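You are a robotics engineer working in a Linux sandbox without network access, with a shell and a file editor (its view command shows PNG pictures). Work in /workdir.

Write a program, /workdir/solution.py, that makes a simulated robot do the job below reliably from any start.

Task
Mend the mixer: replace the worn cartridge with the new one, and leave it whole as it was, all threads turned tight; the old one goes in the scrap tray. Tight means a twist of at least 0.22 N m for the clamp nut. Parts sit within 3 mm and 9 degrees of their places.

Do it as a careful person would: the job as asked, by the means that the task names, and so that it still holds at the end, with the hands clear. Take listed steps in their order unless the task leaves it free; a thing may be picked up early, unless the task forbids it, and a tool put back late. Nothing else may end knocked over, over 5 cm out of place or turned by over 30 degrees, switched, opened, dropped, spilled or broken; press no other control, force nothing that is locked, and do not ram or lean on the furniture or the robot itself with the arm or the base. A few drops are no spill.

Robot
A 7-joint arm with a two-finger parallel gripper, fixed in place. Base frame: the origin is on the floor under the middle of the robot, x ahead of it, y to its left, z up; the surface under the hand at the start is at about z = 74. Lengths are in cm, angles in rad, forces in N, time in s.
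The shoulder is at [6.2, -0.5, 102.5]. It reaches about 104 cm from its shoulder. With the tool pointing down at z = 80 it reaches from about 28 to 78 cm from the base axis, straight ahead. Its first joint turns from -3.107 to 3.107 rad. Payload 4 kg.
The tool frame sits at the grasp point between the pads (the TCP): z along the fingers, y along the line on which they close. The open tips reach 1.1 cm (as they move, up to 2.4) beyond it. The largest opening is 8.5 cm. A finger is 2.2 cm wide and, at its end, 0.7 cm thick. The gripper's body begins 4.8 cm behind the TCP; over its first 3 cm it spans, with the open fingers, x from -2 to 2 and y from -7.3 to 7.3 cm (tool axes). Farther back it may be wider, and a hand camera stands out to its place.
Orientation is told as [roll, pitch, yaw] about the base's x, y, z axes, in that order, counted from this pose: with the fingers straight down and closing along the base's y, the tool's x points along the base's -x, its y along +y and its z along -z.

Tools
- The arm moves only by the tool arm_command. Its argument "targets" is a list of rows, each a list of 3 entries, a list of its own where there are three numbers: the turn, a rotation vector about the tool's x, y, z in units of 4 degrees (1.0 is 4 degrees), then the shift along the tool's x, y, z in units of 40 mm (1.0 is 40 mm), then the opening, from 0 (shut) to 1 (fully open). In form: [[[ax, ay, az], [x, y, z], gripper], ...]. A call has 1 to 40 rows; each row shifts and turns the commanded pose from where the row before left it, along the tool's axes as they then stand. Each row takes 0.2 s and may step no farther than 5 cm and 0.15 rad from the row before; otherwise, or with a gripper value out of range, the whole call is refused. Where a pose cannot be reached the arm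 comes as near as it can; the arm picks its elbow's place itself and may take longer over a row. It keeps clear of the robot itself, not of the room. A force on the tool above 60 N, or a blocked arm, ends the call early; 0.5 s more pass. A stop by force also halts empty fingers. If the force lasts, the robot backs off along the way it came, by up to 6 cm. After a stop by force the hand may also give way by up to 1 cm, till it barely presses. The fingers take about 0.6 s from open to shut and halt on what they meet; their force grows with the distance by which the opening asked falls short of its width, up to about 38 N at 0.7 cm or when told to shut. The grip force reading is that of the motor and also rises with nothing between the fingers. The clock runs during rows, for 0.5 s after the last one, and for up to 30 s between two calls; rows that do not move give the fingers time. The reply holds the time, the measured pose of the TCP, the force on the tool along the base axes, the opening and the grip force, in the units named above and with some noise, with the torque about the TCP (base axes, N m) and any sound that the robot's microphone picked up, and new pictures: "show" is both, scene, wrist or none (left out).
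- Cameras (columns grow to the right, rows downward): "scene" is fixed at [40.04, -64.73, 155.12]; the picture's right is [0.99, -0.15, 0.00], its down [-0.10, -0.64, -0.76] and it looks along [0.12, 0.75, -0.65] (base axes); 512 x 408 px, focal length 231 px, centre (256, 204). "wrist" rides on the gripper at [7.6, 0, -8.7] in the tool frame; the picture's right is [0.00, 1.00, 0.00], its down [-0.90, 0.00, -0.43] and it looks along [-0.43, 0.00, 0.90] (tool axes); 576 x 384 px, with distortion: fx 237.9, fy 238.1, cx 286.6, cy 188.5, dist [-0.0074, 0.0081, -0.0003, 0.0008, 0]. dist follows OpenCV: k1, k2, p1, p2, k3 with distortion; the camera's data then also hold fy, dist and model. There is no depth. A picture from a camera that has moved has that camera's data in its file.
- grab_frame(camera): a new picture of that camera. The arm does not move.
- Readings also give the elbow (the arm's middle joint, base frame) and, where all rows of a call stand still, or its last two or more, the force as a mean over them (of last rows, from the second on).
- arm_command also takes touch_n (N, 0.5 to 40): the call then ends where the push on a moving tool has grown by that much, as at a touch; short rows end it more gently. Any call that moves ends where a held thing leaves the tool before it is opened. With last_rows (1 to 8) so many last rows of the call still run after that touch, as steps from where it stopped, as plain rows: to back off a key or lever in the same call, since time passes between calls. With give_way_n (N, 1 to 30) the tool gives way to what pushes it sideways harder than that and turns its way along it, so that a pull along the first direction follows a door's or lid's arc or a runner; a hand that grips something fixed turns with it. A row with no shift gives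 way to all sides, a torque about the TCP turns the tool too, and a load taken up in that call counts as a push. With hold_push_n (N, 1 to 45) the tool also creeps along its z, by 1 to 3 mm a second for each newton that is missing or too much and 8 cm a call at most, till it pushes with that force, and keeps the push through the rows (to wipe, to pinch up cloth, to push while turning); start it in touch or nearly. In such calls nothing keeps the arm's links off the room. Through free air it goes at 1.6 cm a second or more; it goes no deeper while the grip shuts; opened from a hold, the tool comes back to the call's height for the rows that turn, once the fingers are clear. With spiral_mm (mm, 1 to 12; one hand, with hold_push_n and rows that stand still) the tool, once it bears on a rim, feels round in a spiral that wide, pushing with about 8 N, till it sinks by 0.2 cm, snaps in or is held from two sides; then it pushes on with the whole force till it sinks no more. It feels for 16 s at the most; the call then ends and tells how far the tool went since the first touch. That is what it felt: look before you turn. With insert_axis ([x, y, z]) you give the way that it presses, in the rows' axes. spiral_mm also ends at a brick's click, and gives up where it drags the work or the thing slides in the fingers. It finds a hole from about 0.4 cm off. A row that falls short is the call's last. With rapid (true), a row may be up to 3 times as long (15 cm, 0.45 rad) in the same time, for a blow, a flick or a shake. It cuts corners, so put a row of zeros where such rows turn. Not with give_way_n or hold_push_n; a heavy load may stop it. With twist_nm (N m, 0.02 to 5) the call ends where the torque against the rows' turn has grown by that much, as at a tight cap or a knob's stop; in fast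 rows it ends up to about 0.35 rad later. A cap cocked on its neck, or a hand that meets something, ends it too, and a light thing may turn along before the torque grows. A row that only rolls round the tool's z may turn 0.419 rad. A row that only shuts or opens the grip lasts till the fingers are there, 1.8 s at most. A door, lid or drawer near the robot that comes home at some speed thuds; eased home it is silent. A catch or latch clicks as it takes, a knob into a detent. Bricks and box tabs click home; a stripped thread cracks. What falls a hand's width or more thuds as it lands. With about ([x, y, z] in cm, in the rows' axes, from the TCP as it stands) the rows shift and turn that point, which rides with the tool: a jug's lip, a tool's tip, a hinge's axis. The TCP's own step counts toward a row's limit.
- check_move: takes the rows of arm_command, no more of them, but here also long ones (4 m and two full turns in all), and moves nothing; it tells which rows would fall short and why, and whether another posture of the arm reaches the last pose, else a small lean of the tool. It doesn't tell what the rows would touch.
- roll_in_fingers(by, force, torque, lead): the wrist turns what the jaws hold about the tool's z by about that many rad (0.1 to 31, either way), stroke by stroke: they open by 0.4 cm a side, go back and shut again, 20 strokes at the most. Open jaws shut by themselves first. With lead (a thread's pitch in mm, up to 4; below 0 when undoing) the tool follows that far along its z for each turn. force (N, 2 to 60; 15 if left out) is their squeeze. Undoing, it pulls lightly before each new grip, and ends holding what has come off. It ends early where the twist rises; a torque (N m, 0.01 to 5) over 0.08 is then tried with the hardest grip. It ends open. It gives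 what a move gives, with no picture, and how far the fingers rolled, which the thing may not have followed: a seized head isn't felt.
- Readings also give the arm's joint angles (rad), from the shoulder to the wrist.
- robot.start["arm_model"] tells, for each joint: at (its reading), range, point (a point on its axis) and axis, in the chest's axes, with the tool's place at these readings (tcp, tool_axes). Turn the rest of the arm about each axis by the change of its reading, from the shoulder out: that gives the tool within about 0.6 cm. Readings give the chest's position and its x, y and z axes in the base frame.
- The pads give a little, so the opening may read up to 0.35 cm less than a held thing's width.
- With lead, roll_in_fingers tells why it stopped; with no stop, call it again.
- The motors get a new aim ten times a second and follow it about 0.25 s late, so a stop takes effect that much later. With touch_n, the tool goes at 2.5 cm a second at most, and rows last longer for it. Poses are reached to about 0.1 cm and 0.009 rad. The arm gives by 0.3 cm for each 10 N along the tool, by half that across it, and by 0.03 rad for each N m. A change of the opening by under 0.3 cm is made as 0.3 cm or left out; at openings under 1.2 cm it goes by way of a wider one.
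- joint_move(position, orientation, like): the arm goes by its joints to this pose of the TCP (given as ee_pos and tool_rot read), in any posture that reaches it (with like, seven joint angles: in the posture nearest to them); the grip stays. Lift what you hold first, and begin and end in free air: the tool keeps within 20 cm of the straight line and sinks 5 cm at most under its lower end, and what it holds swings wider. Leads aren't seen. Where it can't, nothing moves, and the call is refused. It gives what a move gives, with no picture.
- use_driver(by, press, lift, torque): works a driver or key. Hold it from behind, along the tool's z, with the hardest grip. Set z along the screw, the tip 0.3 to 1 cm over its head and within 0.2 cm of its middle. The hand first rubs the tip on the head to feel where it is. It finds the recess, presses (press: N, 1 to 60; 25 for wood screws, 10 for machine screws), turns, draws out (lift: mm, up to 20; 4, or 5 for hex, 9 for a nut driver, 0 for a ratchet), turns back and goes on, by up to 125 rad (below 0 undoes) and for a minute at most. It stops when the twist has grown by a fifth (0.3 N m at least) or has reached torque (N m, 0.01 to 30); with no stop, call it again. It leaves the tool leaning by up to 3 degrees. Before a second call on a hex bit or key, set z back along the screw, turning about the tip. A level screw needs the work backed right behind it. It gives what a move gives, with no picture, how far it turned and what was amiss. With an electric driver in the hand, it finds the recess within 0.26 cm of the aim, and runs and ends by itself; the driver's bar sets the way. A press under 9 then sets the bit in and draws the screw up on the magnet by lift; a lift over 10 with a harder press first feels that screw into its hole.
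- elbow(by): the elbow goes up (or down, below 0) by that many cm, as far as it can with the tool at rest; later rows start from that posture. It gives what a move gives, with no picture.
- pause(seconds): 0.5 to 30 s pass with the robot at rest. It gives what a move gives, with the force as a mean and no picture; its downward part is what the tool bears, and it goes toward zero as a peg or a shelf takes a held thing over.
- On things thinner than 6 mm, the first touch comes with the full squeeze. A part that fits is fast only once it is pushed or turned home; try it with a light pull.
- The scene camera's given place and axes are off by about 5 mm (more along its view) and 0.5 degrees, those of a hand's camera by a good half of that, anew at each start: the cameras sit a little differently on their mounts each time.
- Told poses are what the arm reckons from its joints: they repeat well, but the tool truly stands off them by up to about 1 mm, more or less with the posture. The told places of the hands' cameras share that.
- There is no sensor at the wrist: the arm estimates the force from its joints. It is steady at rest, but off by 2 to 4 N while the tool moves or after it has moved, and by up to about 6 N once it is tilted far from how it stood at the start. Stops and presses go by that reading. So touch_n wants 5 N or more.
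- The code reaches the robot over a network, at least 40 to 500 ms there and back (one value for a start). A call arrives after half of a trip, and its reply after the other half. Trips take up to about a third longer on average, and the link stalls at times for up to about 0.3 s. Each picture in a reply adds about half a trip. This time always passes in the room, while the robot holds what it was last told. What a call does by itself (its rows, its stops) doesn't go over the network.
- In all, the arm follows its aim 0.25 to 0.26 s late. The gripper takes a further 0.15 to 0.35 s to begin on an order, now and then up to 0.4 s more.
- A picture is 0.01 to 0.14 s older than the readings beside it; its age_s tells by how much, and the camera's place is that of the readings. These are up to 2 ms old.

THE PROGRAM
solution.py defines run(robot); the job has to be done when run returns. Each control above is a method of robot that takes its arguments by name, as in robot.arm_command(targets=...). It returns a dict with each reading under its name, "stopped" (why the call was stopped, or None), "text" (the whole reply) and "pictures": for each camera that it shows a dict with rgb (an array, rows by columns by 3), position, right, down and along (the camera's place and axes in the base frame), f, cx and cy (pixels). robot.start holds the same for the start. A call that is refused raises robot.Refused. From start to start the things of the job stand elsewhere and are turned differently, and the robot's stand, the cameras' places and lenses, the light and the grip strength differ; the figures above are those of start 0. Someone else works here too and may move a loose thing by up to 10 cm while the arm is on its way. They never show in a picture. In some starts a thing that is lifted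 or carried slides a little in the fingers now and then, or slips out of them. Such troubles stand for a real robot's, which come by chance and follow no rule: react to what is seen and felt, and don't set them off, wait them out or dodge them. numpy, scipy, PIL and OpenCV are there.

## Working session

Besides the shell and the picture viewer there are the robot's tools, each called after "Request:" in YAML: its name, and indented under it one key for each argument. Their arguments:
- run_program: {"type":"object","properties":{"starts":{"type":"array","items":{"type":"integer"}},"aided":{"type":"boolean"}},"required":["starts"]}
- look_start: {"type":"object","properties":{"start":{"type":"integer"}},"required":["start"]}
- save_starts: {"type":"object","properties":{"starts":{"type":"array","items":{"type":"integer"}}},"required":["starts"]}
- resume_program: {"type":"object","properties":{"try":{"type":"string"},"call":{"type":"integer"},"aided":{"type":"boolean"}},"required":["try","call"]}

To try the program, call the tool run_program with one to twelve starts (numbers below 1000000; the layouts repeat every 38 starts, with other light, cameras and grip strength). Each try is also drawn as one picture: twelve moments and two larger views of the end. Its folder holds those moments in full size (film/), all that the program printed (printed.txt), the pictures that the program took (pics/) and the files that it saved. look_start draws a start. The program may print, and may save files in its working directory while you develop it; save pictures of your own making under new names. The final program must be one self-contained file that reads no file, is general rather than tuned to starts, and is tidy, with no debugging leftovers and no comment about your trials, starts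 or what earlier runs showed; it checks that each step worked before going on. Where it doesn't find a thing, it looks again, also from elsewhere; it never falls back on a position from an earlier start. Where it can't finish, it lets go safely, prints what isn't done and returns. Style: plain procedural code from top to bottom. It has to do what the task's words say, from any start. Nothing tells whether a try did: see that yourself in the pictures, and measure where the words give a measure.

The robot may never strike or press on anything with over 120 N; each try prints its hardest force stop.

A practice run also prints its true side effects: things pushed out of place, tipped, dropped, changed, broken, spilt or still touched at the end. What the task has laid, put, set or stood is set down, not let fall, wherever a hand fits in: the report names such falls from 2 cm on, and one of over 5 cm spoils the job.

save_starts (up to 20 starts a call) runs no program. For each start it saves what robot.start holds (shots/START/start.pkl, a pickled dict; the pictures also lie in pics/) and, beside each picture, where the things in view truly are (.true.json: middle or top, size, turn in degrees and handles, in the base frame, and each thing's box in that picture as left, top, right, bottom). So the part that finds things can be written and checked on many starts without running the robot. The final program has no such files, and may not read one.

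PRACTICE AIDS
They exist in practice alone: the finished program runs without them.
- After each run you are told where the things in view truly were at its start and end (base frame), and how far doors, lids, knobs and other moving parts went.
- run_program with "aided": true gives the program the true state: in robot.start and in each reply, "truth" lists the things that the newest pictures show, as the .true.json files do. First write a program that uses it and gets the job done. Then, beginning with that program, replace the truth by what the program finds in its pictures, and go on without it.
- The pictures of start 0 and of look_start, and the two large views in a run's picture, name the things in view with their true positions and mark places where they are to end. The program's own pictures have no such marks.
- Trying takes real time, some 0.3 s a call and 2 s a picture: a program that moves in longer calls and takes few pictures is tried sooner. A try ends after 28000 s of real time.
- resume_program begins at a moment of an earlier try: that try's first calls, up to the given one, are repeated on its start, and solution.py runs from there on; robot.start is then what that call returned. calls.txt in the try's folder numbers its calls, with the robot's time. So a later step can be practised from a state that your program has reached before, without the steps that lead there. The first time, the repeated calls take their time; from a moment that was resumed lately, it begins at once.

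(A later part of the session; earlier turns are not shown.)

View /tmp/ends072.png

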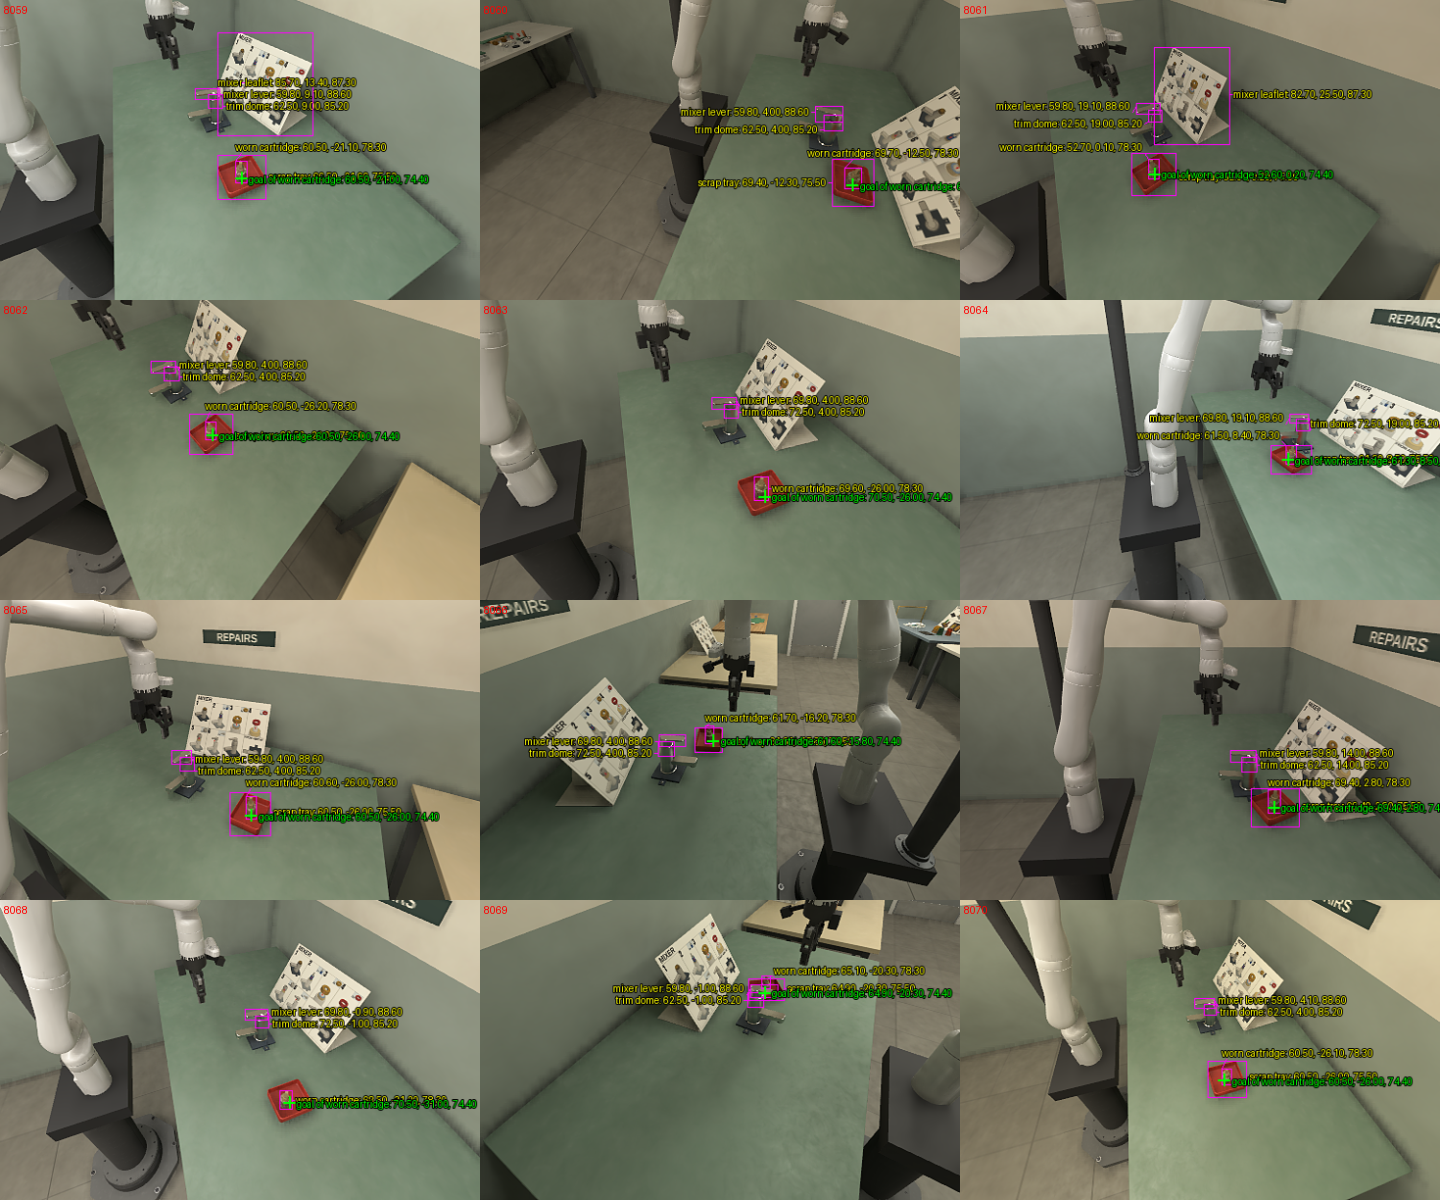

